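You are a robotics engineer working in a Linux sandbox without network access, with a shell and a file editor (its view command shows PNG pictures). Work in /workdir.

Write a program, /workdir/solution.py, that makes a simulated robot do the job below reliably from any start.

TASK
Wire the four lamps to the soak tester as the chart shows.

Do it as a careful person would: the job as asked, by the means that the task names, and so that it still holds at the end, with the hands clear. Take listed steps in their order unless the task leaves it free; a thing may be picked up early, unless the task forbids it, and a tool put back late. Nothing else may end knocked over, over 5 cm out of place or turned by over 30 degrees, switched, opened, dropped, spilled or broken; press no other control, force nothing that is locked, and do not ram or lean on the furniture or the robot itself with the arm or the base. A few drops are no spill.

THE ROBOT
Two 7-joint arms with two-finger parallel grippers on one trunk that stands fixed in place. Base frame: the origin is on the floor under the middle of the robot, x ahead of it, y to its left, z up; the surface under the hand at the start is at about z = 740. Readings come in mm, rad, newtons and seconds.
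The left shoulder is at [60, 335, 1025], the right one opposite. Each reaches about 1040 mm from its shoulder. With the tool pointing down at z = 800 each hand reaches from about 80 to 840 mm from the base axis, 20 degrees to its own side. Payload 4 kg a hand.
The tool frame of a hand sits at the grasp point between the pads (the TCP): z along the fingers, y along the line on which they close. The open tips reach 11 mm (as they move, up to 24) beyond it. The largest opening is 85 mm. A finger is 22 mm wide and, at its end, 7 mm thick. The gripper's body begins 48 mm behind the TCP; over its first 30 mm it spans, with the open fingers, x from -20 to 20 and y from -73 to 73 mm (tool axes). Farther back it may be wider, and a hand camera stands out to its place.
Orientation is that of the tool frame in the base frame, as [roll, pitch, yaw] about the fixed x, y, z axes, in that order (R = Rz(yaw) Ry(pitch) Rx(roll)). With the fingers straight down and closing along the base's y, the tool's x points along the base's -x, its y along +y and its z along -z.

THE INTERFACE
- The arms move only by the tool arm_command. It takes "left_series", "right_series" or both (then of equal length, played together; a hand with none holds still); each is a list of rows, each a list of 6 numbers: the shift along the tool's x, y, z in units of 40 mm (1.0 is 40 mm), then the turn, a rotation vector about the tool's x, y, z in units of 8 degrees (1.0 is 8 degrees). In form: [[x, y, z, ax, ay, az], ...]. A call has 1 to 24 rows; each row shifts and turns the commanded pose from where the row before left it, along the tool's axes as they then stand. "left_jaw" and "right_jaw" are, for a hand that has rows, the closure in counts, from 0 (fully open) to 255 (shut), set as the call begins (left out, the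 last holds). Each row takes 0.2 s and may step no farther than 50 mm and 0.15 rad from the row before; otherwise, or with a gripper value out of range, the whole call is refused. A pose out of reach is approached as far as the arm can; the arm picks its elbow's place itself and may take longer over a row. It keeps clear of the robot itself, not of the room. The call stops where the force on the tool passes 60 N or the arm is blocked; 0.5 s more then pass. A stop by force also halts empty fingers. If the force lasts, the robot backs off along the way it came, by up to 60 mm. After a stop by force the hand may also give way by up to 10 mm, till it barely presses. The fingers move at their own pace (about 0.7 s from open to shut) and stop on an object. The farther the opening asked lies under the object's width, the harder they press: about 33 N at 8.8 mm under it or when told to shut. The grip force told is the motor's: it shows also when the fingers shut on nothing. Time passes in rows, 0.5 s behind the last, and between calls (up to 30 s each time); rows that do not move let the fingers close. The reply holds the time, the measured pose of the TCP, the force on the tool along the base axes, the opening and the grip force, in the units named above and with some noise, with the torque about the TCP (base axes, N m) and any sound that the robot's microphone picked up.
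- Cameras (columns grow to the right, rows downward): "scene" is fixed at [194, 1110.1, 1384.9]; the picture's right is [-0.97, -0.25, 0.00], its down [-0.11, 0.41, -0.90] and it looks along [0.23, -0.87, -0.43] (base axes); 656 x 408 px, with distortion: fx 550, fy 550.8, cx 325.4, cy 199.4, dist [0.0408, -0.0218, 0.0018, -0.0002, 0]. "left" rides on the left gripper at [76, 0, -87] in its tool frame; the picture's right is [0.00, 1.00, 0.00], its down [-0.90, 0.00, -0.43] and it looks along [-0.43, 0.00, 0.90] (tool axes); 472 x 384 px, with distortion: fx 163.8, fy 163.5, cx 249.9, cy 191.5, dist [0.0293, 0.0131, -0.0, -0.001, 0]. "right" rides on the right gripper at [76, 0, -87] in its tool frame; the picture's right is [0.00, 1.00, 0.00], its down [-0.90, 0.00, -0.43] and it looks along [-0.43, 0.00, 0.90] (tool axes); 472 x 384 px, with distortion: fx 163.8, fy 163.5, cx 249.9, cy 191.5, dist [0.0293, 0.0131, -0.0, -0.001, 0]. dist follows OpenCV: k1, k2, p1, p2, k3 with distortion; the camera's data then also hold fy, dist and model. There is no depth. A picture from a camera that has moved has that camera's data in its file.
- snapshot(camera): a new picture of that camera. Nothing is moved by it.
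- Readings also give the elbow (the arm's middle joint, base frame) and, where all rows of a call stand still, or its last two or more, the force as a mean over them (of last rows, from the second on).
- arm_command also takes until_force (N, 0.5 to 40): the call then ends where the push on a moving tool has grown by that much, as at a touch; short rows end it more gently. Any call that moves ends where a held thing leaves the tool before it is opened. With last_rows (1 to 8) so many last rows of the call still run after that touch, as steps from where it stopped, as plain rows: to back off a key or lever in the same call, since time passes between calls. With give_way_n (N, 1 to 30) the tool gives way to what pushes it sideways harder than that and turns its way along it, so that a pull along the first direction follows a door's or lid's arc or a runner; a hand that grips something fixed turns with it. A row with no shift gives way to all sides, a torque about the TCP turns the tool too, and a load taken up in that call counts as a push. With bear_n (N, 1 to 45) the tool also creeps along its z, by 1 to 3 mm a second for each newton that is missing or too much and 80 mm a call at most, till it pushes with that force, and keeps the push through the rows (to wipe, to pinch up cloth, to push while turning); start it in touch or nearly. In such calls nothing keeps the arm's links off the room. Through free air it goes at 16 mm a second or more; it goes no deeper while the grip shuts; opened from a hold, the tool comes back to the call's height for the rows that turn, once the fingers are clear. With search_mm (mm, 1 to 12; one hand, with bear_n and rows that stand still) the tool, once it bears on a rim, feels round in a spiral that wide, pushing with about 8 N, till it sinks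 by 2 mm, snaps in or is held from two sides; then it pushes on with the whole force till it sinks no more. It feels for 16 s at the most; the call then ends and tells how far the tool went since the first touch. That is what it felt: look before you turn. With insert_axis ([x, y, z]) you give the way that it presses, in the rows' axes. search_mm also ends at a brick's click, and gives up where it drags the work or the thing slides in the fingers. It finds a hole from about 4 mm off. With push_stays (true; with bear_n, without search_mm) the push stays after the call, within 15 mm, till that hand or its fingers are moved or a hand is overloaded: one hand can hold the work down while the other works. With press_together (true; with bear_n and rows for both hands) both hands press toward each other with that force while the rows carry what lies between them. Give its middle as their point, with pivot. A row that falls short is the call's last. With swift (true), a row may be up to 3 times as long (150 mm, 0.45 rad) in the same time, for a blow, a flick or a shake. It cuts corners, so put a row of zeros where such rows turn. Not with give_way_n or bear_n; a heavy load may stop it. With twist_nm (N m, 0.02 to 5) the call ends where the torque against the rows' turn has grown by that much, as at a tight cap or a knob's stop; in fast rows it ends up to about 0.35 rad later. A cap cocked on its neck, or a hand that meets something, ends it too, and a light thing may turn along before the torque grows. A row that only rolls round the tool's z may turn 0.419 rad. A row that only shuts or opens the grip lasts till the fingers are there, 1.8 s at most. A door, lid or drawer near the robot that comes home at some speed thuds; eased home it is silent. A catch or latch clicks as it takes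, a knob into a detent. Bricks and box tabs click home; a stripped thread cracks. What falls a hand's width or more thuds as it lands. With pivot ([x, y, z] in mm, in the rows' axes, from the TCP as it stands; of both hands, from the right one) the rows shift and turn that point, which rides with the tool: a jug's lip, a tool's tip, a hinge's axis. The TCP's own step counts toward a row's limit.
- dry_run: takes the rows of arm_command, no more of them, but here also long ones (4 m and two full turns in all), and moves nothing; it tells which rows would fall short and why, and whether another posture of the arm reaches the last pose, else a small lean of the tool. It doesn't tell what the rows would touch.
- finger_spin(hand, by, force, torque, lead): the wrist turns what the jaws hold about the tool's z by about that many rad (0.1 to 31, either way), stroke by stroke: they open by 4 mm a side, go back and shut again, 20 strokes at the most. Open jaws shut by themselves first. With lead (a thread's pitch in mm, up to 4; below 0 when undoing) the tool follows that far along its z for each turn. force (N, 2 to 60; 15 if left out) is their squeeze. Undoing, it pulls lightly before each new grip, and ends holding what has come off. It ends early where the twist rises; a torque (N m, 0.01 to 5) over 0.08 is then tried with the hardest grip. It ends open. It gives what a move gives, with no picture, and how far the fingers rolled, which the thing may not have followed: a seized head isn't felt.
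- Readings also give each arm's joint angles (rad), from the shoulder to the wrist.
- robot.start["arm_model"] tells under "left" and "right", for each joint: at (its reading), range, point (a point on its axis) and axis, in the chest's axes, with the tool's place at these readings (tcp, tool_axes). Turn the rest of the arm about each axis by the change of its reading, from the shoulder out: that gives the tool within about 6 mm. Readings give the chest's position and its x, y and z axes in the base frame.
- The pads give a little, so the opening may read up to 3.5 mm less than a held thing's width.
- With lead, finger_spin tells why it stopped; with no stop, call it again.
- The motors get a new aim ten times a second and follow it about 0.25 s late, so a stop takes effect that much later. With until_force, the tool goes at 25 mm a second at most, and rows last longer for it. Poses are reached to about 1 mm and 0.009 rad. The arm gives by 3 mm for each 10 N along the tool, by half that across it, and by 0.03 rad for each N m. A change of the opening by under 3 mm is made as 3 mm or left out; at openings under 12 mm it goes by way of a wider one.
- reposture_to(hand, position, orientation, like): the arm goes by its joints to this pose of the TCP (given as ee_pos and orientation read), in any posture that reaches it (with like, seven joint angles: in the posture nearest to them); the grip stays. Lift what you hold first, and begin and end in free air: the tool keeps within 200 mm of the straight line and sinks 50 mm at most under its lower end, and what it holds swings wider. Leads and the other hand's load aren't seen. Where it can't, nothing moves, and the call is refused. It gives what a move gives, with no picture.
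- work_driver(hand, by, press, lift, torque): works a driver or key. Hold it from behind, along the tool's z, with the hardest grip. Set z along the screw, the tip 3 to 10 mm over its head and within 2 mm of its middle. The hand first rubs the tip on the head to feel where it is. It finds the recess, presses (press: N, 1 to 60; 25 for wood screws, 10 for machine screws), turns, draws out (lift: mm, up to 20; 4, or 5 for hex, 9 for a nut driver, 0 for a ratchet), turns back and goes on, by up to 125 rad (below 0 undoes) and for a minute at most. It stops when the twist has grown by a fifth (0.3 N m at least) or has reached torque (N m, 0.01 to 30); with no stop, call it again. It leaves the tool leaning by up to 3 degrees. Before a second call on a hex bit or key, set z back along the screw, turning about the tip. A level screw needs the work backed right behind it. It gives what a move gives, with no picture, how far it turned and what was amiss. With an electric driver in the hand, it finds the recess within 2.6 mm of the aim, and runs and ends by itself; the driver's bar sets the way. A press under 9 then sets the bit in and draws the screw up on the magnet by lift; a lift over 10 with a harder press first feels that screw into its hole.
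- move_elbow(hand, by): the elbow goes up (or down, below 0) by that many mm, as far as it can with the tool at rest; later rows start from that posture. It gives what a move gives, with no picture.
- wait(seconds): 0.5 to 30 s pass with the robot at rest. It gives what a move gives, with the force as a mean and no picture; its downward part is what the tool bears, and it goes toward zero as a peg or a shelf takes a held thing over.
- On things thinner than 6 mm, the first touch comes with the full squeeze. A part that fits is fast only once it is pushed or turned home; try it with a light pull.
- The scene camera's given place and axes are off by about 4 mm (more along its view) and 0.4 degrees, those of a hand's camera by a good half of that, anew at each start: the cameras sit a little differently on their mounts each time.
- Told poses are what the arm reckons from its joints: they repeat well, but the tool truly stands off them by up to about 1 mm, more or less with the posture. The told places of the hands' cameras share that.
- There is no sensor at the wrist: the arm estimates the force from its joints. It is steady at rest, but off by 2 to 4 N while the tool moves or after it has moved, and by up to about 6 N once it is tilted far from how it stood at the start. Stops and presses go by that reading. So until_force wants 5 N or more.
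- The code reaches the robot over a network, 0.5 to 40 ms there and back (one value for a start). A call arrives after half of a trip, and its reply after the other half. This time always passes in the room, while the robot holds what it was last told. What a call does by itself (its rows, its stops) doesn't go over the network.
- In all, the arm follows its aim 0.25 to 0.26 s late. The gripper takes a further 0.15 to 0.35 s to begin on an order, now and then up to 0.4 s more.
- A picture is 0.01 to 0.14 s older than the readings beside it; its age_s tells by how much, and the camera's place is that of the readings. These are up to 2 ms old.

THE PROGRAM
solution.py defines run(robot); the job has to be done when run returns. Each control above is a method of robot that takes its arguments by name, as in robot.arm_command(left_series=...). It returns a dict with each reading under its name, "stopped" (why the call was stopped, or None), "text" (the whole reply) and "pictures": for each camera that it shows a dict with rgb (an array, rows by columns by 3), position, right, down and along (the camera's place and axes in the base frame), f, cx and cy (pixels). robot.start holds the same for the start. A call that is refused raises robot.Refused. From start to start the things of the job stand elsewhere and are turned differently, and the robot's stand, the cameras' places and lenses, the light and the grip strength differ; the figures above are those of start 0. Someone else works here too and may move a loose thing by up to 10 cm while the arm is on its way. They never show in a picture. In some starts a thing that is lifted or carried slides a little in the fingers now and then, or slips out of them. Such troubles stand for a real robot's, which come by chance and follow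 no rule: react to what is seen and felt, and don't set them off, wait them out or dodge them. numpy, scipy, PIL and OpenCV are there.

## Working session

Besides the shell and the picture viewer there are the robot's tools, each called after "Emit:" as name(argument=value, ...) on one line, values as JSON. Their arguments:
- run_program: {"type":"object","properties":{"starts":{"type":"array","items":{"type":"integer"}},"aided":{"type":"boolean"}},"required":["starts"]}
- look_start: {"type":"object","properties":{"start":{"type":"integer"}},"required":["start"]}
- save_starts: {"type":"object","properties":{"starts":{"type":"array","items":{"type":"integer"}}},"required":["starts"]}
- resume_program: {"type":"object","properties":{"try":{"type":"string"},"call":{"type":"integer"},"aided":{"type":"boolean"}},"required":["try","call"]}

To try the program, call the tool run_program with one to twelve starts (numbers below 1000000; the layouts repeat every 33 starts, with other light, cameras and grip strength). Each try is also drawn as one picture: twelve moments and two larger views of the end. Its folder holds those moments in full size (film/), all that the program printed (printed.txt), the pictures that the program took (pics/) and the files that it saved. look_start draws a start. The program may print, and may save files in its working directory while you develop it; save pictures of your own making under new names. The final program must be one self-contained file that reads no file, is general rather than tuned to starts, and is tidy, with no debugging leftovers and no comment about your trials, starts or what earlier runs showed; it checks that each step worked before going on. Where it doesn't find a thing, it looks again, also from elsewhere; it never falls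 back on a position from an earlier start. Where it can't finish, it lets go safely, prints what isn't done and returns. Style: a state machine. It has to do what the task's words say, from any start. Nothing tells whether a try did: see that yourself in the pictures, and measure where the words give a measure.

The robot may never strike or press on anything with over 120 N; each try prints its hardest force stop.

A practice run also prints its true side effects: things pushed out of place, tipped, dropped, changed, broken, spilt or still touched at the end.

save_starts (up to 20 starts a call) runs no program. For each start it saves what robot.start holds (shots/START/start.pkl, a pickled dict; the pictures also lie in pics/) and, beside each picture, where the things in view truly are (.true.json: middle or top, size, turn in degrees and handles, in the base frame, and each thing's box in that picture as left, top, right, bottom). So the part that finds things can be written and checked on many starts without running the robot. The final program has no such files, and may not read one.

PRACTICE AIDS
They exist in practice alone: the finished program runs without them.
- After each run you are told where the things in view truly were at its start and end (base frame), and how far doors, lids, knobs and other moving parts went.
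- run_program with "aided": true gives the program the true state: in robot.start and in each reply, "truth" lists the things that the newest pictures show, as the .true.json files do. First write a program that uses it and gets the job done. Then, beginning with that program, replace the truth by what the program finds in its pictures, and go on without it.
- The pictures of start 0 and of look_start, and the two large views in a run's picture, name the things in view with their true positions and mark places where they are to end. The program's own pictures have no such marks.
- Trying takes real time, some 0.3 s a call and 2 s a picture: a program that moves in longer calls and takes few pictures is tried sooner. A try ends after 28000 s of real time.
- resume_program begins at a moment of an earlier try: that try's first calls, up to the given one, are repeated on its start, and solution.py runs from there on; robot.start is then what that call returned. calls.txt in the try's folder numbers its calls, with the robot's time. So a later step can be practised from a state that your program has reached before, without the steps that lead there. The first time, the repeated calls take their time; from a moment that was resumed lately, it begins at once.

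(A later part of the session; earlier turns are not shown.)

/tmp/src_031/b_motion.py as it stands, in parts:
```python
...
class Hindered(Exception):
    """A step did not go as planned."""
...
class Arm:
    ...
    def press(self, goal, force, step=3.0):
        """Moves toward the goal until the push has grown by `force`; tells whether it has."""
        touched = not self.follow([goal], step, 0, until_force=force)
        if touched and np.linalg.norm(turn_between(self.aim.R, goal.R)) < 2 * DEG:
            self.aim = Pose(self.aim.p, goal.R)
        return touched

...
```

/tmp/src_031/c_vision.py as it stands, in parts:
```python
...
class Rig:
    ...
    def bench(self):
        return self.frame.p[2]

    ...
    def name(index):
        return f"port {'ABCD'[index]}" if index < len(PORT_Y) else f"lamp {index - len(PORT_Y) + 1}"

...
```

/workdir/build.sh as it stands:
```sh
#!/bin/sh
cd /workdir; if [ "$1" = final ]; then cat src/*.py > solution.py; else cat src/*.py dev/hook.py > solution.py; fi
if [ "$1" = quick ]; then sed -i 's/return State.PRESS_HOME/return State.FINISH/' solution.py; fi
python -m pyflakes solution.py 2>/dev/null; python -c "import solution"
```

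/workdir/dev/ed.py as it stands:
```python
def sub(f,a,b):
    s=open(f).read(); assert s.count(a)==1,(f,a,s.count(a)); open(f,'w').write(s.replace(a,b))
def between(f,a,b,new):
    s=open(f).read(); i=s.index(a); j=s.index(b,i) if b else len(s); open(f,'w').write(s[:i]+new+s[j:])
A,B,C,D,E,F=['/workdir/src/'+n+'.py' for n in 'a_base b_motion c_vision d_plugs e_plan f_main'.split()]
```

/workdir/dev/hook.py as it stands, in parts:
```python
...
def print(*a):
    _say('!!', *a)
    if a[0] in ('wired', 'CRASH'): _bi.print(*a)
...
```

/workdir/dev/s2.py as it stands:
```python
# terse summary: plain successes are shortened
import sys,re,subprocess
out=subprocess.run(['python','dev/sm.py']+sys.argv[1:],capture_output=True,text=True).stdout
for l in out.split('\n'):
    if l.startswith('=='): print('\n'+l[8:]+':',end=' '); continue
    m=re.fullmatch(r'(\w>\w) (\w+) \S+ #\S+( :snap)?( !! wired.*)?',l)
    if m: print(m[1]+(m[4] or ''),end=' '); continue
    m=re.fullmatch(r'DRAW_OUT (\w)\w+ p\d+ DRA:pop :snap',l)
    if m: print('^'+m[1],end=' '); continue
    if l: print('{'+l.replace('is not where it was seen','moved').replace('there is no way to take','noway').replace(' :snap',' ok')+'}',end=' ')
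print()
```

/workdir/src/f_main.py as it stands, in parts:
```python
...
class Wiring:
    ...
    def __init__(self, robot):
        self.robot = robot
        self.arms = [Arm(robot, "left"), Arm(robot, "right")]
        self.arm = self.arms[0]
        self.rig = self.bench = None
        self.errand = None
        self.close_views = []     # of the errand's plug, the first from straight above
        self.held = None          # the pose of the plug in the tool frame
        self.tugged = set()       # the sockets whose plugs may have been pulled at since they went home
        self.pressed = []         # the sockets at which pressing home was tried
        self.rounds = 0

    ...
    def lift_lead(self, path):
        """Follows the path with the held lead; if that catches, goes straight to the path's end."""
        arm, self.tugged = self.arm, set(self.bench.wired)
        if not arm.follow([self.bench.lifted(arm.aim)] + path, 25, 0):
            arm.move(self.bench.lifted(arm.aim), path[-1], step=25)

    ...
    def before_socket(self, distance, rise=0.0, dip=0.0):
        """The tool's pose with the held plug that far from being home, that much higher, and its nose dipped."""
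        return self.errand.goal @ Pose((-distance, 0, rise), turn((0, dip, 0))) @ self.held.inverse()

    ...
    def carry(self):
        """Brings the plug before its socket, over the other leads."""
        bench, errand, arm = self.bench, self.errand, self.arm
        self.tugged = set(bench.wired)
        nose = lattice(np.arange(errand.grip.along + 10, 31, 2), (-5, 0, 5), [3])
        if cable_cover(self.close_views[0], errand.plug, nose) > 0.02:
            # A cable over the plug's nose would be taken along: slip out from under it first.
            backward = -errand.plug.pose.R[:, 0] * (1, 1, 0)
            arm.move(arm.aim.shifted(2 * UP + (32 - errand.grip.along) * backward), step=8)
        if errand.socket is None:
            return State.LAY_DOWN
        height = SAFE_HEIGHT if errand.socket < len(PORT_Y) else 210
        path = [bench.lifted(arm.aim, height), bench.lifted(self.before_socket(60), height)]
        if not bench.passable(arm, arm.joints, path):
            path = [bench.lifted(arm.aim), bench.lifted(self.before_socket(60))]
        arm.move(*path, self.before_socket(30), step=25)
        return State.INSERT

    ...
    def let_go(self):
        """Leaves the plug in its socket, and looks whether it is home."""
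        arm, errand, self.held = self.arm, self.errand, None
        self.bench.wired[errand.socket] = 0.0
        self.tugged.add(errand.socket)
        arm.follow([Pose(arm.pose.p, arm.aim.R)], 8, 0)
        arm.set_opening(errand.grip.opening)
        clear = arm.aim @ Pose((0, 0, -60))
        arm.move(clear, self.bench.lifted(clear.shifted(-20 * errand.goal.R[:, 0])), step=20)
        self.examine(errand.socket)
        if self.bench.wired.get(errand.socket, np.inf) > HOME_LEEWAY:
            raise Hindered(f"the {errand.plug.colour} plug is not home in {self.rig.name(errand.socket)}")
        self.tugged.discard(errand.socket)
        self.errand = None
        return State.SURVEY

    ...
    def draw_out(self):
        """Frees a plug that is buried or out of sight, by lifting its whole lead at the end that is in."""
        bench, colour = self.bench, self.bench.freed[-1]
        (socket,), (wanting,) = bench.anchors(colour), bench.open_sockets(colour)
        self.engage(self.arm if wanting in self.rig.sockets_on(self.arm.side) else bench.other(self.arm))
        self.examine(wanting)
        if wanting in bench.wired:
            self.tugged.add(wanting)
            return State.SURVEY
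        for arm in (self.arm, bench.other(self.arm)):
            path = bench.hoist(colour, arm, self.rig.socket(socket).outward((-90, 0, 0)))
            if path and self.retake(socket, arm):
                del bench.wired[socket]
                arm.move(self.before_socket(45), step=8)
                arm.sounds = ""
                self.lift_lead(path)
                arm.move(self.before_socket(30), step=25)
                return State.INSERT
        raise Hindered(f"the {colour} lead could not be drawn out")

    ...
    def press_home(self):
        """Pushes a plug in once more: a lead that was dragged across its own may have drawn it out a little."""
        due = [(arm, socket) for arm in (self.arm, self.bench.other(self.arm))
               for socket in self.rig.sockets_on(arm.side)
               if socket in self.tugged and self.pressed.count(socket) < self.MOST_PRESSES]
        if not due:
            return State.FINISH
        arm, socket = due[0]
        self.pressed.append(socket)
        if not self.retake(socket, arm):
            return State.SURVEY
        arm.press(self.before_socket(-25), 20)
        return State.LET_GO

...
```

Emit:
run_program(starts=[132,133,144,145,147,149,151,152,154,156,158,164])

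```text
start 132: the program ran to its end; ended at 625 s after 400 calls; force stops 0; side effects: none; picture: runs/032_start132/film.png
truly, at the start (base frame, mm): red lead middle [285.0, 332.0, 742.0]; red plug middle [313.0, 176.0, 746.0], turned -148.0 degrees; red plug middle [360.0, 192.0, 746.0], turned -151.0 degrees; blue lead middle [493.0, -317.0, 742.0]; blue plug middle [409.0, -182.0, 746.0], turned -83.0 degrees; blue plug middle [455.0, -163.0, 746.0], turned -119.0 degrees; yellow lead middle [520.0, 122.0, 742.0]; yellow plug middle [473.0, -19.0, 746.0], turned 38.0 degrees; yellow plug middle [518.0, -41.0, 746.0], turned 64.0 degrees; green lead middle [355.0, -187.0, 742.0]; green plug middle [359.0, -35.0, 746.0], turned 96.0 degrees; green plug middle [409.0, -34.0, 746.0], turned 70.0 degrees
truly, at the end (base frame, mm): red lead middle [424.0, -83.0, 755.0]; red plug middle [562.0, -225.0, 782.0], turned 119.0 degrees; red plug middle [562.0, 55.0, 782.0], turned -130.0 degrees; blue lead middle [430.0, 160.0, 758.0]; blue plug middle [562.0, 310.0, 782.0], turned 62.0 degrees; blue plug middle [562.0, 5.0, 782.0], turned 55.0 degrees; yellow lead middle [465.0, -236.0, 758.0]; yellow plug middle [562.0, -45.0, 782.0], turned -87.0 degrees; yellow plug middle [562.0, -350.0, 782.0], turned -68.0 degrees; green lead middle [424.0, 51.0, 756.0]; green plug middle [562.0, 185.0, 782.0], turned 88.0 degrees; green plug middle [562.0, -95.0, 782.0], turned 66.0 degrees
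wired 8 rounds 18 t 624.9

start 133: the program ran to its end; ended at 743 s after 481 calls; force stops 0; side effects: none; picture: runs/032_start133/film.png
truly, at the start (base frame, mm): red lead middle [300.0, 196.0, 739.0]; red plug middle [344.0, 44.0, 746.0], turned -138.0 degrees; red plug middle [390.0, 65.0, 746.0], turned -160.0 degrees; blue lead middle [564.0, -239.0, 742.0]; blue plug middle [534.0, -83.0, 746.0], turned -104.0 degrees; blue plug middle [584.0, -81.0, 746.0], turned -140.0 degrees; yellow lead middle [488.0, 322.0, 742.0]; yellow plug middle [501.0, 164.0, 746.0], turned -140.0 degrees; yellow plug middle [550.0, 176.0, 746.0], turned -6.0 degrees; green lead middle [457.0, -136.0, 742.0]; green plug middle [446.0, 23.0, 746.0], turned -43.0 degrees; green plug middle [496.0, 18.0, 746.0], turned -20.0 degrees
truly, at the end (base frame, mm): red lead middle [477.0, -48.0, 759.0]; red plug middle [612.0, 105.0, 782.0], turned -165.0 degrees; red plug middle [612.0, -175.0, 782.0], turned 19.0 degrees; blue lead middle [481.0, 213.0, 761.0]; blue plug middle [612.0, 55.0, 782.0], turned 18.0 degrees; blue plug middle [612.0, 360.0, 782.0], turned 178.0 degrees; yellow lead middle [486.0, -137.0, 777.0]; yellow plug middle [612.0, -300.0, 782.0], turned -7.0 degrees; yellow plug middle [612.0, 5.0, 782.0], turned -155.0 degrees; green lead middle [473.0, 92.0, 755.0]; green plug middle [612.0, 235.0, 782.0], turned 22.0 degrees; green plug middle [612.0, -45.0, 782.0], turned -3.0 degrees
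wired 8 rounds 22 t 742.9

start 144: the program ran to its end; ended at 557 s after 362 calls; force stops 0; side effects: none; picture: runs/032_start144/film.png
truly, at the start (base frame, mm): red lead middle [369.0, 180.0, 742.0]; red plug middle [424.0, 32.0, 746.0], turned -154.0 degrees; red plug middle [468.0, 57.0, 746.0], turned -153.0 degrees; blue lead middle [597.0, -259.0, 742.0]; blue plug middle [602.0, -103.0, 746.0], turned -132.0 degrees; blue plug middle [645.0, -109.0, 746.0], turned 93.0 degrees; yellow lead middle [481.0, 339.0, 742.0]; yellow plug middle [547.0, 195.0, 746.0], turned -121.0 degrees; yellow plug middle [589.0, 223.0, 746.0], turned 14.0 degrees; green lead middle [516.0, -214.0, 742.0]; green plug middle [490.0, -52.0, 746.0], turned 58.0 degrees; green plug middle [538.0, -64.0, 746.0], turned -104.0 degrees
truly, at the end (base frame, mm): red lead middle [553.0, 24.0, 762.0]; red plug middle [662.0, -175.0, 782.0], turned -97.0 degrees; red plug middle [662.0, 105.0, 782.0], turned -140.0 degrees; blue lead middle [558.0, 184.0, 761.0]; blue plug middle [662.0, 55.0, 782.0], turned -37.0 degrees; blue plug middle [662.0, 360.0, 782.0], turned 18.0 degrees; yellow lead middle [561.0, -98.0, 761.0]; yellow plug middle [662.0, 5.0, 782.0], turned -68.0 degrees; yellow plug middle [662.0, -300.0, 782.0], turned -74.0 degrees; green lead middle [525.0, 89.0, 755.0]; green plug middle [662.0, 235.0, 782.0], turned 82.0 degrees; green plug middle [662.0, -45.0, 782.0], turned -10.0 degrees
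wired 8 rounds 18 t 557.3

start 145: the program ran to its end; ended at 650 s after 420 calls; force stops 0; side effects: none; picture: runs/032_start145/film.png
truly, at the start (base frame, mm): red lead middle [345.0, 308.0, 742.0]; red plug middle [367.0, 151.0, 746.0], turned -109.0 degrees; red plug middle [415.0, 166.0, 746.0], turned -149.0 degrees; blue lead middle [386.0, -210.0, 744.0]; blue plug middle [456.0, -64.0, 746.0], turned -112.0 degrees; blue plug middle [493.0, -99.0, 746.0], turned 3.0 degrees; yellow lead middle [464.0, 319.0, 742.0]; yellow plug middle [475.0, 161.0, 746.0], turned -141.0 degrees; yellow plug middle [523.0, 172.0, 746.0], turned -7.0 degrees; green lead middle [365.0, -189.0, 743.0]; green plug middle [324.0, -37.0, 746.0], turned 87.0 degrees; green plug middle [372.0, -30.0, 746.0], turned -106.0 degrees
truly, at the end (base frame, mm): red lead middle [502.0, -26.0, 760.0]; red plug middle [612.0, 105.0, 782.0], turned -138.0 degrees; red plug middle [612.0, -175.0, 782.0], turned -174.0 degrees; blue lead middle [519.0, 180.0, 772.0]; blue plug middle [612.0, 360.0, 782.0], turned 124.0 degrees; blue plug middle [612.0, 55.0, 782.0], turned 36.0 degrees; yellow lead middle [502.0, -100.0, 760.0]; yellow plug middle [612.0, -300.0, 782.0], turned -84.0 degrees; yellow plug middle [612.0, 5.0, 782.0], turned 85.0 degrees; green lead middle [517.0, 97.0, 765.0]; green plug middle [612.0, 235.0, 781.0], turned -57.0 degrees; green plug middle [612.0, -45.0, 782.0], turned 111.0 degrees
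wired 8 rounds 21 t 649.9

start 147: the program ran to its end; ended at 569 s after 371 calls; force stops 0; side effects: none; picture: runs/032_start147/film.png
truly, at the start (base frame, mm): red lead middle [465.0, 238.0, 742.0]; red plug middle [494.0, 82.0, 746.0], turned -95.0 degrees; red plug middle [541.0, 98.0, 746.0], turned -147.0 degrees; blue lead middle [554.0, -143.0, 742.0]; blue plug middle [490.0, 2.0, 746.0], turned -92.0 degrees; blue plug middle [538.0, 15.0, 746.0], turned -127.0 degrees; yellow lead middle [579.0, 371.0, 742.0]; yellow plug middle [514.0, 226.0, 746.0], turned -169.0 degrees; yellow plug middle [562.0, 213.0, 746.0], turned -35.0 degrees; green lead middle [467.0, -211.0, 742.0]; green plug middle [388.0, -73.0, 746.0], turned -17.0 degrees; green plug middle [435.0, -56.0, 746.0], turned 6.0 degrees
truly, at the end (base frame, mm): red lead middle [523.0, 17.0, 757.0]; red plug middle [662.0, -125.0, 782.0], turned -179.0 degrees; red plug middle [662.0, 155.0, 782.0], turned -161.0 degrees; blue lead middle [529.0, 257.0, 755.0]; blue plug middle [662.0, 410.0, 781.0], turned 11.0 degrees; blue plug middle [662.0, 105.0, 782.0], turned -21.0 degrees; yellow lead middle [531.0, -89.0, 753.0]; yellow plug middle [662.0, -250.0, 782.0], turned 141.0 degrees; yellow plug middle [662.0, 55.0, 782.0], turned 156.0 degrees; green lead middle [523.0, 142.0, 756.0]; green plug middle [662.0, 285.0, 781.0], turned 6.0 degrees; green plug middle [662.0, 5.0, 782.0], turned -20.0 degrees
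wired 8 rounds 18 t 568.9

start 149: the program ran to its end; ended at 457 s after 308 calls; force stops 0; side effects: none; picture: runs/032_start149/film.png
truly, at the start (base frame, mm): red lead middle [310.0, 300.0, 739.0]; red plug middle [387.0, 162.0, 746.0], turned -140.0 degrees; red plug middle [426.0, 193.0, 746.0], turned -146.0 degrees; blue lead middle [545.0, -339.0, 742.0]; blue plug middle [472.0, -198.0, 746.0], turned -88.0 degrees; blue plug middle [520.0, -183.0, 746.0], turned -124.0 degrees; yellow lead middle [488.0, 192.0, 742.0]; yellow plug middle [467.0, 32.0, 746.0], turned 103.0 degrees; yellow plug middle [516.0, 42.0, 746.0], turned 95.0 degrees; green lead middle [427.0, -262.0, 742.0]; green plug middle [337.0, -131.0, 746.0], turned -13.0 degrees; green plug middle [382.0, -110.0, 746.0], turned 11.0 degrees
truly, at the end (base frame, mm): red lead middle [473.0, -83.0, 758.0]; red plug middle [612.0, -225.0, 782.0], turned -81.0 degrees; red plug middle [612.0, 55.0, 782.0], turned -170.0 degrees; blue lead middle [478.0, 155.0, 755.0]; blue plug middle [612.0, 310.0, 782.0], turned -34.0 degrees; blue plug middle [612.0, 5.0, 782.0], turned 175.0 degrees; yellow lead middle [478.0, -189.0, 756.0]; yellow plug middle [612.0, -350.0, 782.0], turned 104.0 degrees; yellow plug middle [612.0, -45.0, 782.0], turned -159.0 degrees; green lead middle [473.0, 43.0, 756.0]; green plug middle [612.0, 185.0, 782.0], turned -6.0 degrees; green plug middle [612.0, -95.0, 782.0], turned 61.0 degrees
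wired 8 rounds 16 t 457.3

start 151: the program ran to its end; ended at 624 s after 402 calls; force stops 0; side effects: none; picture: runs/032_start151/film.png
truly, at the start (base frame, mm): red lead middle [425.0, 304.0, 742.0]; red plug middle [335.0, 173.0, 746.0], turned -140.0 degrees; red plug middle [380.0, 151.0, 746.0], turned 168.0 degrees; blue lead middle [494.0, -232.0, 744.0]; blue plug middle [568.0, -91.0, 747.0], turned -125.0 degrees; blue plug middle [609.0, -123.0, 747.0], turned -127.0 degrees; yellow lead middle [501.0, 274.0, 742.0]; yellow plug middle [455.0, 122.0, 746.0], turned -162.0 degrees; yellow plug middle [504.0, 115.0, 746.0], turned -28.0 degrees; green lead middle [519.0, -112.0, 743.0]; green plug middle [463.0, 37.0, 746.0], turned 171.0 degrees; green plug middle [512.0, 47.0, 746.0], turned -164.0 degrees
truly, at the end (base frame, mm): red lead middle [473.0, -34.0, 759.0]; red plug middle [612.0, -175.0, 782.0], turned 113.0 degrees; red plug middle [612.0, 105.0, 782.0], turned -105.0 degrees; blue lead middle [506.0, 232.0, 774.0]; blue plug middle [612.0, 55.0, 782.0], turned 76.0 degrees; blue plug middle [612.0, 360.0, 781.0], turned -164.0 degrees; yellow lead middle [478.0, -145.0, 755.0]; yellow plug middle [612.0, -300.0, 782.0], turned 164.0 degrees; yellow plug middle [612.0, 5.0, 781.0], turned 176.0 degrees; green lead middle [473.0, 93.0, 756.0]; green plug middle [612.0, 235.0, 781.0], turned 5.0 degrees; green plug middle [612.0, -45.0, 782.0], turned 146.0 degrees
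wired 8 rounds 19 t 623.9

start 152: the program ran to its end; ended at 483 s after 318 calls; force stops 0; side effects: none; picture: runs/032_start152/film.png
truly, at the start (base frame, mm): red lead middle [310.0, 228.0, 741.0]; red plug middle [334.0, 71.0, 746.0], turned -167.0 degrees; red plug middle [382.0, 86.0, 746.0], turned -166.0 degrees; blue lead middle [490.0, -169.0, 742.0]; blue plug middle [493.0, -10.0, 746.0], turned -116.0 degrees; blue plug middle [542.0, -19.0, 746.0], turned -152.0 degrees; yellow lead middle [420.0, 226.0, 742.0]; yellow plug middle [450.0, 70.0, 746.0], turned -134.0 degrees; yellow plug middle [497.0, 87.0, 746.0], turned 0.0 degrees; green lead middle [311.0, -284.0, 740.0]; green plug middle [372.0, -138.0, 746.0], turned -32.0 degrees; green plug middle [415.0, -164.0, 746.0], turned -27.0 degrees
truly, at the end (base frame, mm): red lead middle [474.0, -83.0, 756.0]; red plug middle [612.0, -225.0, 782.0], turned 89.0 degrees; red plug middle [612.0, 55.0, 782.0], turned 15.0 degrees; blue lead middle [477.0, 154.0, 757.0]; blue plug middle [612.0, 310.0, 782.0], turned 117.0 degrees; blue plug middle [612.0, 5.0, 782.0], turned 9.0 degrees; yellow lead middle [478.0, -195.0, 755.0]; yellow plug middle [612.0, -350.0, 782.0], turned 177.0 degrees; yellow plug middle [612.0, -45.0, 782.0], turned 169.0 degrees; green lead middle [473.0, 44.0, 758.0]; green plug middle [612.0, 185.0, 782.0], turned -178.0 degrees; green plug middle [612.0, -95.0, 782.0], turned -174.0 degrees
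wired 8 rounds 16 t 483.1

start 154: the program ran to its end; ended at 506 s after 335 calls; force stops 0; side effects: none; picture: runs/032_start154/film.png
truly, at the start (base frame, mm): red lead middle [445.0, 365.0, 742.0]; red plug middle [347.0, 240.0, 746.0], turned -143.0 degrees; red plug middle [390.0, 216.0, 746.0], turned 164.0 degrees; blue lead middle [516.0, -243.0, 742.0]; blue plug middle [446.0, -101.0, 746.0], turned 148.0 degrees; blue plug middle [494.0, -86.0, 746.0], turned -125.0 degrees; yellow lead middle [572.0, 354.0, 743.0]; yellow plug middle [516.0, 210.0, 746.0], turned -78.0 degrees; yellow plug middle [565.0, 197.0, 746.0], turned -105.0 degrees; green lead middle [462.0, -113.0, 743.0]; green plug middle [398.0, 33.0, 746.0], turned -163.0 degrees; green plug middle [447.0, 45.0, 746.0], turned -132.0 degrees
truly, at the end (base frame, mm): red lead middle [475.0, -39.0, 756.0]; red plug middle [612.0, -175.0, 782.0], turned -94.0 degrees; red plug middle [612.0, 105.0, 782.0], turned 103.0 degrees; blue lead middle [479.0, 192.0, 757.0]; blue plug middle [612.0, 360.0, 782.0], turned -108.0 degrees; blue plug middle [612.0, 55.0, 782.0], turned -85.0 degrees; yellow lead middle [551.0, -86.0, 772.0]; yellow plug middle [612.0, 5.0, 782.0], turned -99.0 degrees; yellow plug middle [612.0, -300.0, 782.0], turned -85.0 degrees; green lead middle [496.0, 96.0, 759.0]; green plug middle [612.0, -45.0, 782.0], turned 102.0 degrees; green plug middle [612.0, 235.0, 782.0], turned 35.0 degrees
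wired 8 rounds 16 t 505.5

start 156: the program ran to its end; ended at 520 s after 338 calls; force stops 0; side effects: none; picture: runs/032_start156/film.png
truly, at the start (base frame, mm): red lead middle [337.0, 111.0, 742.0]; red plug middle [315.0, -47.0, 746.0], turned -113.0 degrees; red plug middle [365.0, -46.0, 746.0], turned -166.0 degrees; blue lead middle [497.0, -283.0, 742.0]; blue plug middle [442.0, -144.0, 746.0], turned 146.0 degrees; blue plug middle [487.0, -121.0, 746.0], turned 117.0 degrees; yellow lead middle [494.0, 240.0, 742.0]; yellow plug middle [438.0, 102.0, 746.0], turned 39.0 degrees; yellow plug middle [482.0, 78.0, 746.0], turned 61.0 degrees; green lead middle [277.0, -360.0, 742.0]; green plug middle [323.0, -208.0, 746.0], turned -23.0 degrees; green plug middle [368.0, -229.0, 746.0], turned -22.0 degrees
truly, at the end (base frame, mm): red lead middle [428.0, -119.0, 756.0]; red plug middle [562.0, -275.0, 782.0], turned -156.0 degrees; red plug middle [561.0, 5.0, 781.0], turned 174.0 degrees; blue lead middle [432.0, 92.0, 755.0]; blue plug middle [562.0, 260.0, 782.0], turned 9.0 degrees; blue plug middle [562.0, -45.0, 782.0], turned 27.0 degrees; yellow lead middle [448.0, -209.0, 757.0]; yellow plug middle [562.0, -400.0, 782.0], turned -169.0 degrees; yellow plug middle [562.0, -95.0, 782.0], turned -161.0 degrees; green lead middle [433.0, -41.0, 756.0]; green plug middle [561.0, 135.0, 781.0], turned 0.0 degrees; green plug middle [562.0, -145.0, 782.0], turned 8.0 degrees
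wired 8 rounds 17 t 519.7

start 158: the program ran to its end; ended at 654 s after 411 calls; force stops 0; side effects: none; picture: runs/032_start158/film.png
truly, at the start (base frame, mm): red lead middle [542.0, 289.0, 744.0]; red plug middle [448.0, 161.0, 746.0], turned 98.0 degrees; red plug middle [493.0, 139.0, 746.0], turned 47.0 degrees; blue lead middle [687.0, -200.0, 780.0]; blue plug middle [600.0, -87.0, 746.0], turned 19.0 degrees; blue plug middle [643.0, -61.0, 746.0], turned 126.0 degrees; yellow lead middle [490.0, 291.0, 743.0]; yellow plug middle [545.0, 146.0, 747.0], turned -61.0 degrees; yellow plug middle [599.0, 169.0, 746.0], turned 140.0 degrees; green lead middle [563.0, -188.0, 742.0]; green plug middle [499.0, -43.0, 746.0], turned -12.0 degrees; green plug middle [547.0, -30.0, 746.0], turned 4.0 degrees
truly, at the end (base frame, mm): red lead middle [614.0, 49.0, 763.0]; red plug middle [712.0, -125.0, 782.0], turned 27.0 degrees; red plug middle [712.0, 155.0, 781.0], turned 175.0 degrees; blue lead middle [624.0, 190.0, 766.0]; blue plug middle [712.0, 410.0, 782.0], turned 46.0 degrees; blue plug middle [712.0, 105.0, 782.0], turned 16.0 degrees; yellow lead middle [581.0, -76.0, 759.0]; yellow plug middle [712.0, -250.0, 782.0], turned -177.0 degrees; yellow plug middle [712.0, 55.0, 782.0], turned -155.0 degrees; green lead middle [581.0, 128.0, 760.0]; green plug middle [712.0, 285.0, 782.0], turned 13.0 degrees; green plug middle [712.0, 5.0, 782.0], turned 30.0 degrees
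wired 8 rounds 20 t 653.8

start 164: the program ran to its end; ended at 558 s after 374 calls; force stops 0; side effects: none; picture: runs/032_start164/film.png
truly, at the start (base frame, mm): red lead middle [504.0, 293.0, 742.0]; red plug middle [498.0, 134.0, 746.0], turned -107.0 degrees; red plug middle [547.0, 140.0, 746.0], turned -160.0 degrees; blue lead middle [580.0, -418.0, 742.0]; blue plug middle [539.0, -265.0, 746.0], turned -100.0 degrees; blue plug middle [589.0, -260.0, 746.0], turned -136.0 degrees; yellow lead middle [448.0, 101.0, 742.0]; yellow plug middle [490.0, -52.0, 746.0], turned -130.0 degrees; yellow plug middle [535.0, -32.0, 746.0], turned 4.0 degrees; green lead middle [463.0, -316.0, 742.0]; green plug middle [490.0, -167.0, 746.0], turned 93.0 degrees; green plug middle [540.0, -173.0, 746.0], turned 62.0 degrees
truly, at the end (base frame, mm): red lead middle [524.0, -137.0, 755.0]; red plug middle [662.0, -275.0, 782.0], turned 81.0 degrees; red plug middle [662.0, 5.0, 782.0], turned 177.0 degrees; blue lead middle [527.0, 105.0, 755.0]; blue plug middle [660.0, 260.0, 780.0], turned 2.0 degrees; blue plug middle [662.0, -45.0, 782.0], turned 63.0 degrees; yellow lead middle [527.0, -238.0, 757.0]; yellow plug middle [662.0, -400.0, 782.0], turned 11.0 degrees; yellow plug middle [662.0, -95.0, 782.0], turned -115.0 degrees; green lead middle [523.0, -9.0, 766.0]; green plug middle [662.0, 135.0, 782.0], turned -86.0 degrees; green plug middle [662.0, -145.0, 782.0], turned 148.0 degrees
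wired 8 rounds 18 t 558.1
```

```bash
cd /workdir && python dev/s2.py runs/032_*; grep -n -A24 "^GRASP blue 4" runs/032_start164/log.txt | cut -c1-170; awk '/^PRESS_HOME/{f=1} f' runs/032_start164/log.txt | grep -B3 -A3 -E "p\[-[0-9.]+ 3[23][0-9]" | cut -c1-170
```

```text
032_start132: y>2 b>1 g>3 ^y r>0 g>5 b>4 {y>7 R0 (-252,-475,-120) #237/p66 !! INSERT: did not go into lamp 4} y>7 r>6 !! wired 8 rounds 18 t 624.9 
032_start133: b>1 y>2 g>3 ^g r>0 ^r {DRAW_OUT yellow p62 DRA:pop ok !! INSPECT: noway+} ^b g>5 r>6 b>4 y>7 !! wired 8 rounds 22 t 742.9 
032_start144: b>N b>1 y>N y>2 g>3 r>0 b>4 y>7 g>5 r>6 !! wired 8 rounds 18 t 557.3 
032_start145: b>1 y>2 g>3 r>0 b>4 {g>5 L0 (-126,185,101) #158/p42 !! GRASP: moved} {g>5 L1 (-126,185,100) #168/p46 !! GRASP: the fingers shut to 18 mm} ^g ^r r>6 y>N y>7 g>5 !! wired 8 rounds 21 t 649.9 
032_start147: y>2 b>1 r>0 ^y g>3 y>N y>7 r>6 b>4 g>5 !! wired 8 rounds 18 t 568.9 
032_start149: y>2 b>1 r>0 g>3 y>7 r>6 b>4 g>5 !! wired 8 rounds 16 t 457.3 
032_start151: b>N g>3 y>2 b>1 ^b ^g r>0 g>5 b>4 y>7 r>6 !! wired 8 rounds 19 t 623.9 
032_start152: b>1 y>2 g>3 r>0 b>4 g>5 y>7 r>6 !! wired 8 rounds 16 t 483.1 
032_start154: y>2 b>1 g>3 r>0 y>7 g>5 b>4 r>6 !! wired 8 rounds 16 t 505.5 
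032_start156: b>1 y>2 g>3 r>N r>0 b>4 r>6 y>7 g>5 !! wired 8 rounds 17 t 519.7 
032_start158: b>N b>1 y>2 g>3 r>N r>0 y>7 ^r r>6 b>N b>4 g>5 !! wired 8 rounds 20 t 653.8 
032_start164: b>1 y>2 g>3 r>0 r>6 ^y y>7 ^g g>5 b>4 !! wired 8 rounds 18 t 558.1 
433:GRASP blue 4 left grip 3 k [-192.7 -85.7 6.5][0.0 0.0 99.2] -> 
434-  #269 t417 l 9 t_jaw=186 p[-192.0 -91.1 89.5] F[0 2 -2] g22.8 
435-  #270 pic 76 left
436-   locate 3 blue 0.046 z6.5 p-0 raw[-192.4 -85.8 7.1][-6.5 -0.5 98.7] 
437-  #271 t418 l 3  p[-191.0 -92.0 51.5] F[-0 -0 -2] g22.8 
438-  #272 t420 l 5 force=8 p[-190.8 -91.8 29.8] F[-2 2 1] g22.8 
439-  #273 t421 l 1 t_jaw=255 p[-190.6 -91.6 29.6] F[-1 2 2] g13.2 
440-CARRY
441-  #274 t426 l 24  p[-93.3 283.7 209.3] F[0 -2 0] g12.7 
442-  #275 t429 l 9  p[-51.2 331.1 64.3] F[0 0 -1] g12.7 
443-INSERT
444-  #276 pic 77 left
445-   fit blue 0.030 d[0.0 0.5 3.5][0.0 0.0 0.0] 
446-  #277 t430 l 3  p[-37.7 330.8 60.6] F[1 -1 -2] g12.7 
447-  #278 t432 l 5 force=12 p[-29.2 330.3 62.0] F[0 -0 -3] g12.7 stopped in row 5 (left hand): the force on the tool changed by as much as was asked; the commanded pose 
448-  #279 t434 l 7 force=25 p[-24.7 330.3 61.8] F[2 -2 -1] g12.7 heard: snap | stopped in row 6 (left hand): the force on the tool changed by as much as was asked; the c
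449-LET_GO
450-  #280 t434 l 1  p[-24.9 330.4 61.5] F[2 -2 -1] g12.7 
451-  #281 t436 l 1 t_jaw=186 p[-24.9 330.3 61.6] F[-2 -2 1] g22.8 
452-  #282 t438 l 6  p[-54.3 331.2 149.7] F[-0 0 -2] g22.8 
453-  #283 t438 l 2  p[-50.9 330.3 149.6] F[1 1 0] g22.8 
454-  #284 pic 78 left
455-   fit blue 0.021 d[-2.7 -0.1 0.0][0.0 0.0 0.0] 
456-SURVEY
457-  #285 t441 l 10  p[-185.7 69.0 269.5] F[3 -1 1] g22.8 
```

```bash
cd /workdir && cat > /tmp/t8.py <<'EOF'
import glob,re,numpy as np
np.set_printoptions(precision=2,suppress=True,linewidth=170)
rows=[]
Y=np.array([75,25,-25,-75,330,205,-205,-330])
for f in sorted(glob.glob('runs/0[23]*/log.txt')):
    if f[5:8] in ('022','023','024','025'): continue
    L=open(f).read().split('\n'); st=prev=None; y=0
    for i,l in enumerate(L):
        if re.match('[A-Z_]{4,}',l): prev,st=st,l.split()[0]
        m=re.search(r' p\[(\S+) (\S+)',l)
        if m: y=float(m[2])
        if ' fit ' in l and st in('LET_GO','PRESS_HOME'):
            d=list(map(float,re.search(r'd\[(.*?)\]',l)[1].split())); t=re.search(r'truth \[(.*?)\] tilt (\S+)',l)
            nxt=''
            if st=='PRESS_HOME':
                for k in L[i+1:i+8]:
                    if 'force=20' in k: nxt='SNAP' if 'snap' in k else '-'
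            rows.append((f[5:-8],st,prev,int(np.argmin(abs(Y-y))),float(l.split()[2]),d[0],d[1],t[1] if t else '',nxt))
for key in (('LET_GO','INSERT'),('LET_GO','PRESS_HOME'),('PRESS_HOME','SURVEY')):
    a=np.array([r[5] for r in rows if r[1:3]==key]); print(key,len(a),np.percentile(a,[0,1,2,5,25,50,75,95,99,100]))
print()
for r in rows:
    tx=float(r[7].split()[0]) if r[7] else 0
    if r[5]<-1.5 or r[8]=='SNAP' or tx<-1.3: print(*r)
EOF
python /tmp/t8.py
```

```text
('LET_GO', 'INSERT') 632 [-3.2  -2.67 -2.3  -1.8  -0.9  -0.4   0.    0.6   1.17  1.8 ]
('LET_GO', 'PRESS_HOME') 441 [-2.4  -2.06 -1.82 -1.5  -0.8  -0.4   0.    0.6   1.16  1.7 ]
('PRESS_HOME', 'SURVEY') 441 [-3.   -2.26 -1.92 -1.6  -0.8  -0.3   0.1   0.7   1.2   2.  ]

020_start7 LET_GO INSERT 1 0.031 -1.9 0.4 0.1 0.8 1.1 
020_start7 LET_GO INSERT 1 0.027 -1.6 0.1 0.1 0.8 1.1 
021_start16 PRESS_HOME SURVEY 1 0.038 -2.7 0.5 -0.8 0.2 0.3 -
021_start19 LET_GO INSERT 1 0.029 -1.6 0.2 0.3 0.2 -0.3 
021_start19 LET_GO INSERT 1 0.029 -1.7 0.3 0.3 0.2 0.7 
021_start23 LET_GO INSERT 1 0.03 -2.3 0.7 -0.8 0.9 0.3 
021_start23 LET_GO INSERT 1 0.031 -3.2 0.6 -0.8 0.9 0.3 
021_start23 PRESS_HOME SURVEY 1 0.033 -2.5 0.8 -0.8 0.9 0.3 -
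021_start23 LET_GO PRESS_HOME 1 0.031 -2.2 0.7 0.2 0.9 0.3 
021_start26 LET_GO INSERT 1 0.037 -1.6 0.6 0.6 -1.3 -0.7 
021_start30 LET_GO INSERT 6 0.034 -2.8 -0.8 -0.5 -0.9 -2.6 
021_start30 PRESS_HOME SURVEY 6 0.021 -2.1 0.6 -0.5 0.1 -0.6 -
021_start8 LET_GO INSERT 1 0.031 -2.1 0.9 -0.9 0.0 -1.3 
021_start8 PRESS_HOME SURVEY 1 0.03 -1.7 0.7 -0.9 0.0 -0.3 -
021_start9 LET_GO INSERT 5 0.031 -1.8 0.2 -0.5 -0.2 -1.5 
021_start9 PRESS_HOME SURVEY 5 0.033 -1.8 -0.3 -0.5 -0.2 -0.5 -
026_start44 LET_GO INSERT 1 0.032 -2.7 0.1 -0.0 0.8 0.3 
026_start45 LET_GO INSERT 1 0.033 -1.7 0.2 0.6 0.4 0.5 
026_start45 PRESS_HOME SURVEY 1 0.032 -1.7 0.3 0.6 0.4 0.5 -
026_start48 PRESS_HOME SURVEY 1 0.034 -1.7 0.1 0.7 0.3 0.9 -
026_start48 LET_GO PRESS_HOME 1 0.036 -2.1 -0.3 0.7 0.3 0.9 
026_start50 LET_GO INSERT 4 0.029 -1.7 0.2 -0.4 0.4 0.5 
026_start50 PRESS_HOME SURVEY 1 0.041 -1.6 0.2 0.1 0.8 0.5 -
026_start51 LET_GO INSERT 2 0.023 -1.8 1.5 0.1 0.1 -0.3 
026_start53 LET_GO INSERT 1 0.03 -1.6 0.1 -0.3 0.2 -0.5 
026_start55 LET_GO INSERT 0 0.025 -1.9 1.0 0.2 0.5 0.3 
026_start55 LET_GO INSERT 2 0.084 -2.8 0.5 -0.7 0.5 -0.7 
026_start55 LET_GO INSERT 7 0.028 -1.6 0.4 -0.2 0.0 -0.6 
026_start55 PRESS_HOME SURVEY 2 0.02 -1.7 0.0 -0.7 0.5 0.3 -
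026_start55 LET_GO PRESS_HOME 2 0.023 -1.8 0.3 0.3 0.5 0.3 
026_start55 PRESS_HOME SURVEY 3 0.034 -2.0 0.4 0.4 0.5 0.3 -
026_start55 LET_GO PRESS_HOME 3 0.037 -1.8 0.5 0.4 0.5 0.3 
026_start55 PRESS_HOME SURVEY 7 0.026 -2.1 0.8 -0.2 0.0 -0.6 -
026_start55 LET_GO PRESS_HOME 7 0.024 -2.0 0.7 -0.2 0.0 -0.6 
026_start57 LET_GO INSERT 1 0.033 -1.7 0.4 0.1 -0.6 -0.7 
026_start57 LET_GO PRESS_HOME 1 0.034 -1.6 0.1 0.1 -0.6 0.3 
026_start62 LET_GO PRESS_HOME 1 0.034 -1.6 0.0 0.4 0.3 0.7 
026_start64 LET_GO INSERT 1 0.031 -2.7 0.3 -1.3 0.4 -1.5 
026_start64 LET_GO INSERT 1 0.029 -2.5 0.4 -1.3 0.4 -1.5 
026_start64 LET_GO INSERT 2 0.026 -2.9 0.5 -1.3 0.4 -1.5 
026_start64 LET_GO INSERT 1 0.029 -1.8 0.2 -1.3 0.4 -1.5 
026_start64 PRESS_HOME SURVEY 2 0.023 -1.8 0.2 -1.3 0.4 -0.5 -
026_start64 LET_GO PRESS_HOME 2 0.027 -2.0 0.1 -1.3 0.4 -0.5 
026_start64 PRESS_HOME SURVEY 1 0.029 -2.2 0.2 -1.3 0.4 -0.5 -
026_start64 LET_GO PRESS_HOME 1 0.032 -2.0 0.3 -1.3 0.4 -0.5 
027_start35 LET_GO INSERT 1 0.044 -1.6 0.3 0.7 0.4 -0.0 
027_start35 LET_GO INSERT 1 0.043 -2.4 0.3 0.7 0.4 -1.0 
027_start35 LET_GO INSERT 1 0.042 -2.4 0.5 0.7 0.4 -0.0 
027_start35 PRESS_HOME SURVEY 1 0.042 -1.9 1.0 0.7 0.4 -0.0 -
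027_start35 LET_GO PRESS_HOME 1 0.044 -1.7 0.4 0.7 0.4 -0.0 
027_start36 LET_GO INSERT 1 0.036 -1.8 0.2 -0.2 -0.6 1.1 
027_start39 LET_GO INSERT 1 0.028 -2.4 0.5 -0.6 0.2 -1.6 
027_start39 PRESS_HOME SURVEY 1 0.03 -1.9 0.1 -0.6 0.2 -0.6 -
027_start43 LET_GO INSERT 1 0.042 -1.9 -0.0 0.3 0.5 0.5 
027_start43 LET_GO INSERT 1 0.043 -1.7 0.1 0.3 0.5 0.5 
027_start43 LET_GO PRESS_HOME 1 0.039 -1.9 0.4 0.3 0.5 0.5 
027_start44 LET_GO INSERT 1 0.037 -2.6 0.4 -0.3 0.9 0.4 
027_start44 LET_GO PRESS_HOME 1 0.031 -2.2 0.2 -0.3 0.9 0.4 
027_start50 LET_GO INSERT 1 0.036 -2.1 -0.1 -0.1 0.3 0.4 
027_start50 PRESS_HOME SURVEY 1 0.034 -1.7 0.3 -0.1 0.3 0.4 -
027_start51 LET_GO INSERT 1 0.029 -1.9 0.2 1.2 0.0 -0.9 
027_start51 LET_GO INSERT 2 0.022 -1.8 0.2 0.3 0.0 -0.9 
027_start54 LET_GO INSERT 1 0.032 -1.8 0.4 0.6 -0.3 1.5 
027_start65 PRESS_HOME SURVEY 1 0.042 -2.5 0.1 -0.2 0.3 0.7 -
027_start65 LET_GO PRESS_HOME 1 0.037 -2.1 0.1 -0.2 0.3 0.7 
030_start106 LET_GO INSERT 1 0.038 -2.1 -0.3 0.3 1.0 0.2 
030_start106 LET_GO INSERT 0 0.022 -1.8 -0.1 0.3 1.0 0.2 
030_start106 LET_GO INSERT 3 0.029 -1.6 0.5 0.3 1.0 1.2 
030_start106 LET_GO INSERT 1 0.037 -2.3 0.1 0.3 1.0 0.2 
030_start106 PRESS_HOME SURVEY 1 0.036 -1.7 0.6 0.3 1.0 0.2 -
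030_start106 LET_GO PRESS_HOME 1 0.035 -1.6 0.1 0.3 1.0 0.2 
030_start109 LET_GO INSERT 1 0.034 -2.0 0.4 0.8 0.5 0.5 
030_start110 LET_GO INSERT 1 0.038 -2.1 0.1 -0.4 0.4 0.6 
030_start110 LET_GO PRESS_HOME 1 0.039 -1.6 -0.0 -0.4 0.4 0.6 
030_start124 LET_GO INSERT 1 0.03 -1.9 0.7 0.5 0.3 -0.7 
030_start124 PRESS_HOME SURVEY 4 0.028 -1.6 0.1 -0.8 -0.4 -0.7 -
030_start128 PRESS_HOME SURVEY 1 0.04 -3.0 0.2 0.0 1.1 0.8 -
030_start128 LET_GO PRESS_HOME 1 0.036 -2.4 -0.4 0.0 1.1 0.8 
030_start129 LET_GO PRESS_HOME 1 0.041 -1.6 0.2 0.5 0.4 -0.0 
030_start40 LET_GO INSERT 1 0.155 -2.1 -1.0 0.4 -0.3 0.4 
030_start40 PRESS_HOME SURVEY 1 0.087 -1.1 1.2 -1.6 0.7 0.4 -
031_start101 LET_GO INSERT 1 0.04 -1.9 0.5  
031_start101 LET_GO PRESS_HOME 1 0.035 -1.6 0.2  
031_start102 LET_GO PRESS_HOME 1 0.035 -1.6 0.2  
031_start104 LET_GO INSERT 1 0.036 -1.6 -0.1  
031_start104 PRESS_HOME SURVEY 1 0.038 -2.3 0.6  -
031_start124 PRESS_HOME SURVEY 3 0.032 -1.9 0.4  -
032_start133 PRESS_HOME SURVEY 1 0.032 -1.6 0.2  -
032_start145 PRESS_HOME SURVEY 1 0.033 -1.9 0.3  -
032_start147 LET_GO INSERT 2 0.021 -2.2 -0.3  
032_start149 LET_GO INSERT 1 0.035 -1.6 -0.1  
032_start151 LET_GO INSERT 5 0.025 -1.6 0.2  
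032_start158 LET_GO INSERT 1 0.034 -1.7 0.0  
032_start158 LET_GO INSERT 0 0.019 -2.1 0.4  
032_start158 PRESS_HOME SURVEY 1 0.033 -1.8 -0.0  -
032_start164 LET_GO INSERT 1 0.033 -1.6 0.1  
032_start164 LET_GO INSERT 4 0.021 -2.7 -0.1  
```

```bash
cd /workdir && cat > /tmp/e.py <<'EOF'
exec(open('dev/ed.py').read())
sub(F,"self.tugged = set()       # the sockets whose plugs may have been pulled at since they went home","self.firm = set()         # the sockets whose plugs were pressed home since a lead was last moved")
sub(F,"        arm, self.tugged = self.arm, set(self.bench.wired)\n","        arm = self.arm\n        self.firm.clear()\n")
s=open(F).read(); assert s.count("self.tugged = set(bench.wired)")==2; open(F,'w').write(s.replace("self.tugged = set(bench.wired)","self.firm.clear()"))
sub(F,"        self.tugged.add(errand.socket)\n","")
sub(F,'''HOME_LEEWAY:
            raise Hindered(f"the {errand.plug.colour} plug is not home in {self.rig.name(errand.socket)}")
        self.tugged.discard(errand.socket)
''','''HOME_LEEWAY:
            self.firm.discard(errand.socket)
            raise Hindered(f"the {errand.plug.colour} plug is not home in {self.rig.name(errand.socket)}")
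''')
sub(F,"            self.tugged.add(wanting)\n","            self.firm.discard(wanting)\n")
sub(F,"if socket in self.tugged and","if socket not in self.firm and")
sub(F,'"""Pushes a plug in once more: a lead that was dragged across its own may have drawn it out a little."""','"""Pushes each plug in once more: it may sit aslant, or a dragged lead may have drawn it out a little."""')
EOF
python /tmp/e.py && ./build.sh && grep -n tugged src/* dev/*.py; cat dev/res.py
```

```text
# python dev/res.py runs/X : dev build that resumes with that run's rig
import sys,pickle,os,numpy as np
os.system('./build.sh')
p,R,pl,m=pickle.load(open(sys.argv[1]+'/log.pkl','rb'))['extra']['rig']
open('solution.py','a').write(f'''
def _find_rig(self):
    self.rig = Rig(Pose({p.tolist()}, np.array({R.tolist()}))); self.rig.places = np.array({pl.tolist()})
    self.bench = b = Bench(self.rig, self.arms)
    M = { {k:(v[0].tolist(),v[1].tolist()) for k,v in m.items()} }
    for a in self.arms: a.mount = Pose(M[a.name][0], np.array(M[a.name][1]))
    b.wanted = {{0:'red',6:'red',1:'blue',4:'blue',2:'yellow',7:'yellow',3:'green',5:'green'}}
    self.arm = min(self.arms, key=lambda a: abs(self.rig.frame.inward(a.pose.p)[1]))
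    self.go_home()
    return State.CHECK
Wiring.get_ready = _find_rig
''')
```

```bash
cd /workdir && grep -h "force=20" runs/0[23]*/log.txt | grep -vc stopped; grep -h "force=20" runs/0[23]*/log.txt | grep -v stopped | head -5; cat > /tmp/e.py <<'EOF'
exec(open('dev/ed.py').read())
sub(F,"        arm.press(self.before_socket(-25), 20)\n","        if arm.press(self.before_socket(-25), 20):\n            self.firm.add(socket)\n")
EOF
python /tmp/e.py && python dev/res.py runs/032_start164 && sed -n 283,287p runs/032_start164/calls.txt | cut -c1-120
```

```text
0
283 438.5 s arm_command
284 438.5 s snapshot
285 441.1 s arm_command
286 443.0 s arm_command
287 443.0 s snapshot
```

Emit:
resume_program(try="032_start164", call=285, aided=true)

```text
start 164: the program ran to its end; ended at 600 s after 125 calls; force stops 0; side effects: none; picture: runs/033_start164/film.png
truly, at the start (base frame, mm): red lead middle [504.0, 293.0, 742.0]; red plug middle [498.0, 134.0, 746.0], turned -107.0 degrees; red plug middle [547.0, 140.0, 746.0], turned -160.0 degrees; blue lead middle [580.0, -418.0, 742.0]; blue plug middle [539.0, -265.0, 746.0], turned -100.0 degrees; blue plug middle [589.0, -260.0, 746.0], turned -136.0 degrees; yellow lead middle [448.0, 101.0, 742.0]; yellow plug middle [490.0, -52.0, 746.0], turned -130.0 degrees; yellow plug middle [535.0, -32.0, 746.0], turned 4.0 degrees; green lead middle [463.0, -316.0, 742.0]; green plug middle [490.0, -167.0, 746.0], turned 93.0 degrees; green plug middle [540.0, -173.0, 746.0], turned 62.0 degrees
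truly, at the end (base frame, mm): red lead middle [524.0, -137.0, 755.0]; red plug middle [662.0, -275.0, 782.0], turned 170.0 degrees; red plug middle [662.0, 5.0, 782.0], turned 157.0 degrees; blue lead middle [528.0, 105.0, 755.0]; blue plug middle [661.0, 260.0, 781.0], turned 4.0 degrees; blue plug middle [662.0, -45.0, 782.0], turned 104.0 degrees; yellow lead middle [527.0, -238.0, 757.0]; yellow plug middle [662.0, -400.0, 782.0], turned 16.0 degrees; yellow plug middle [662.0, -95.0, 782.0], turned -111.0 degrees; green lead middle [523.0, -9.0, 766.0]; green plug middle [662.0, 135.0, 782.0], turned -91.0 degrees; green plug middle [662.0, -145.0, 782.0], turned 69.0 degrees
wired 8 rounds 9 t 600.1
```

```bash
cd /workdir && grep -B2 -A3 -E "p\[-[0-9.]+ 3[23][0-9]" runs/033_start164/log.txt | cut -c1-170; grep -c -E "heard" runs/033_start164/log.txt
```

```text
  #7 pic 2 left
   fit green 0.030 d[-0.0 -0.0 0.0][0.0 0.0 0.0] truth [0.2 -0.0 0.8] tilt 90
  #8 t449 l 5  p[-49.9 330.6 149.8] F[3 -2 0] g22.8 
  #9 pic 3 left
   fit blue 0.021 d[-3.6 0.1 0.0][0.0 0.0 0.0] truth [-2.2 -0.3 -1.1] tilt 95
  #10 t452 l 10  p[-184.6 69.0 269.7] F[1 1 0] g22.8 
--
  #108 t583 l 8  p[-185.4 70.2 270.5] F[0 1 1] g22.8 
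PRESS_HOME
  #109 t585 l 9  p[-49.9 329.7 148.8] F[1 2 1] g22.8 
  #110 pic 22 left
   fit blue 0.020 d[-2.5 -0.2 0.0][0.0 0.0 0.0] truth [-2.2 -0.3 -1.1] tilt 94
  #111 t587 l 4 t_jaw=186 p[-25.8 329.8 102.0] F[-0 -1 -0] g22.8 
  #112 t589 l 9 force=8 p[-26.1 329.9 62.3] F[-0 -1 1] g22.8 
  #113 t590 l 1 t_jaw=255 p[-26.2 330.3 62.2] F[1 -0 0] g13.2 
  #114 t592 l 10 force=20 p[-25.3 330.1 62.5] F[-1 -0 0] g13.2 stopped in row 5 (left hand): the force on the tool changed by as much as was asked; the commanded pose now
LET_GO
  #115 t593 l 1  p[-25.3 330.1 62.4] F[-3 -2 -0] g13.2 
  #116 t594 l 1 t_jaw=186 p[-24.2 330.4 62.2] F[1 -1 -0] g22.8 
  #117 t595 l 6  p[-56.5 330.5 150.4] F[1 0 -1] g22.8 
  #118 t596 l 2  p[-49.5 330.3 149.7] F[0 -0 0] g22.8 
  #119 pic 23 left
   fit blue 0.023 d[-1.8 0.1 0.0][0.0 0.0 0.0] truth [-1.2 -0.3 -0.1] tilt 94
SURVEY
0
```

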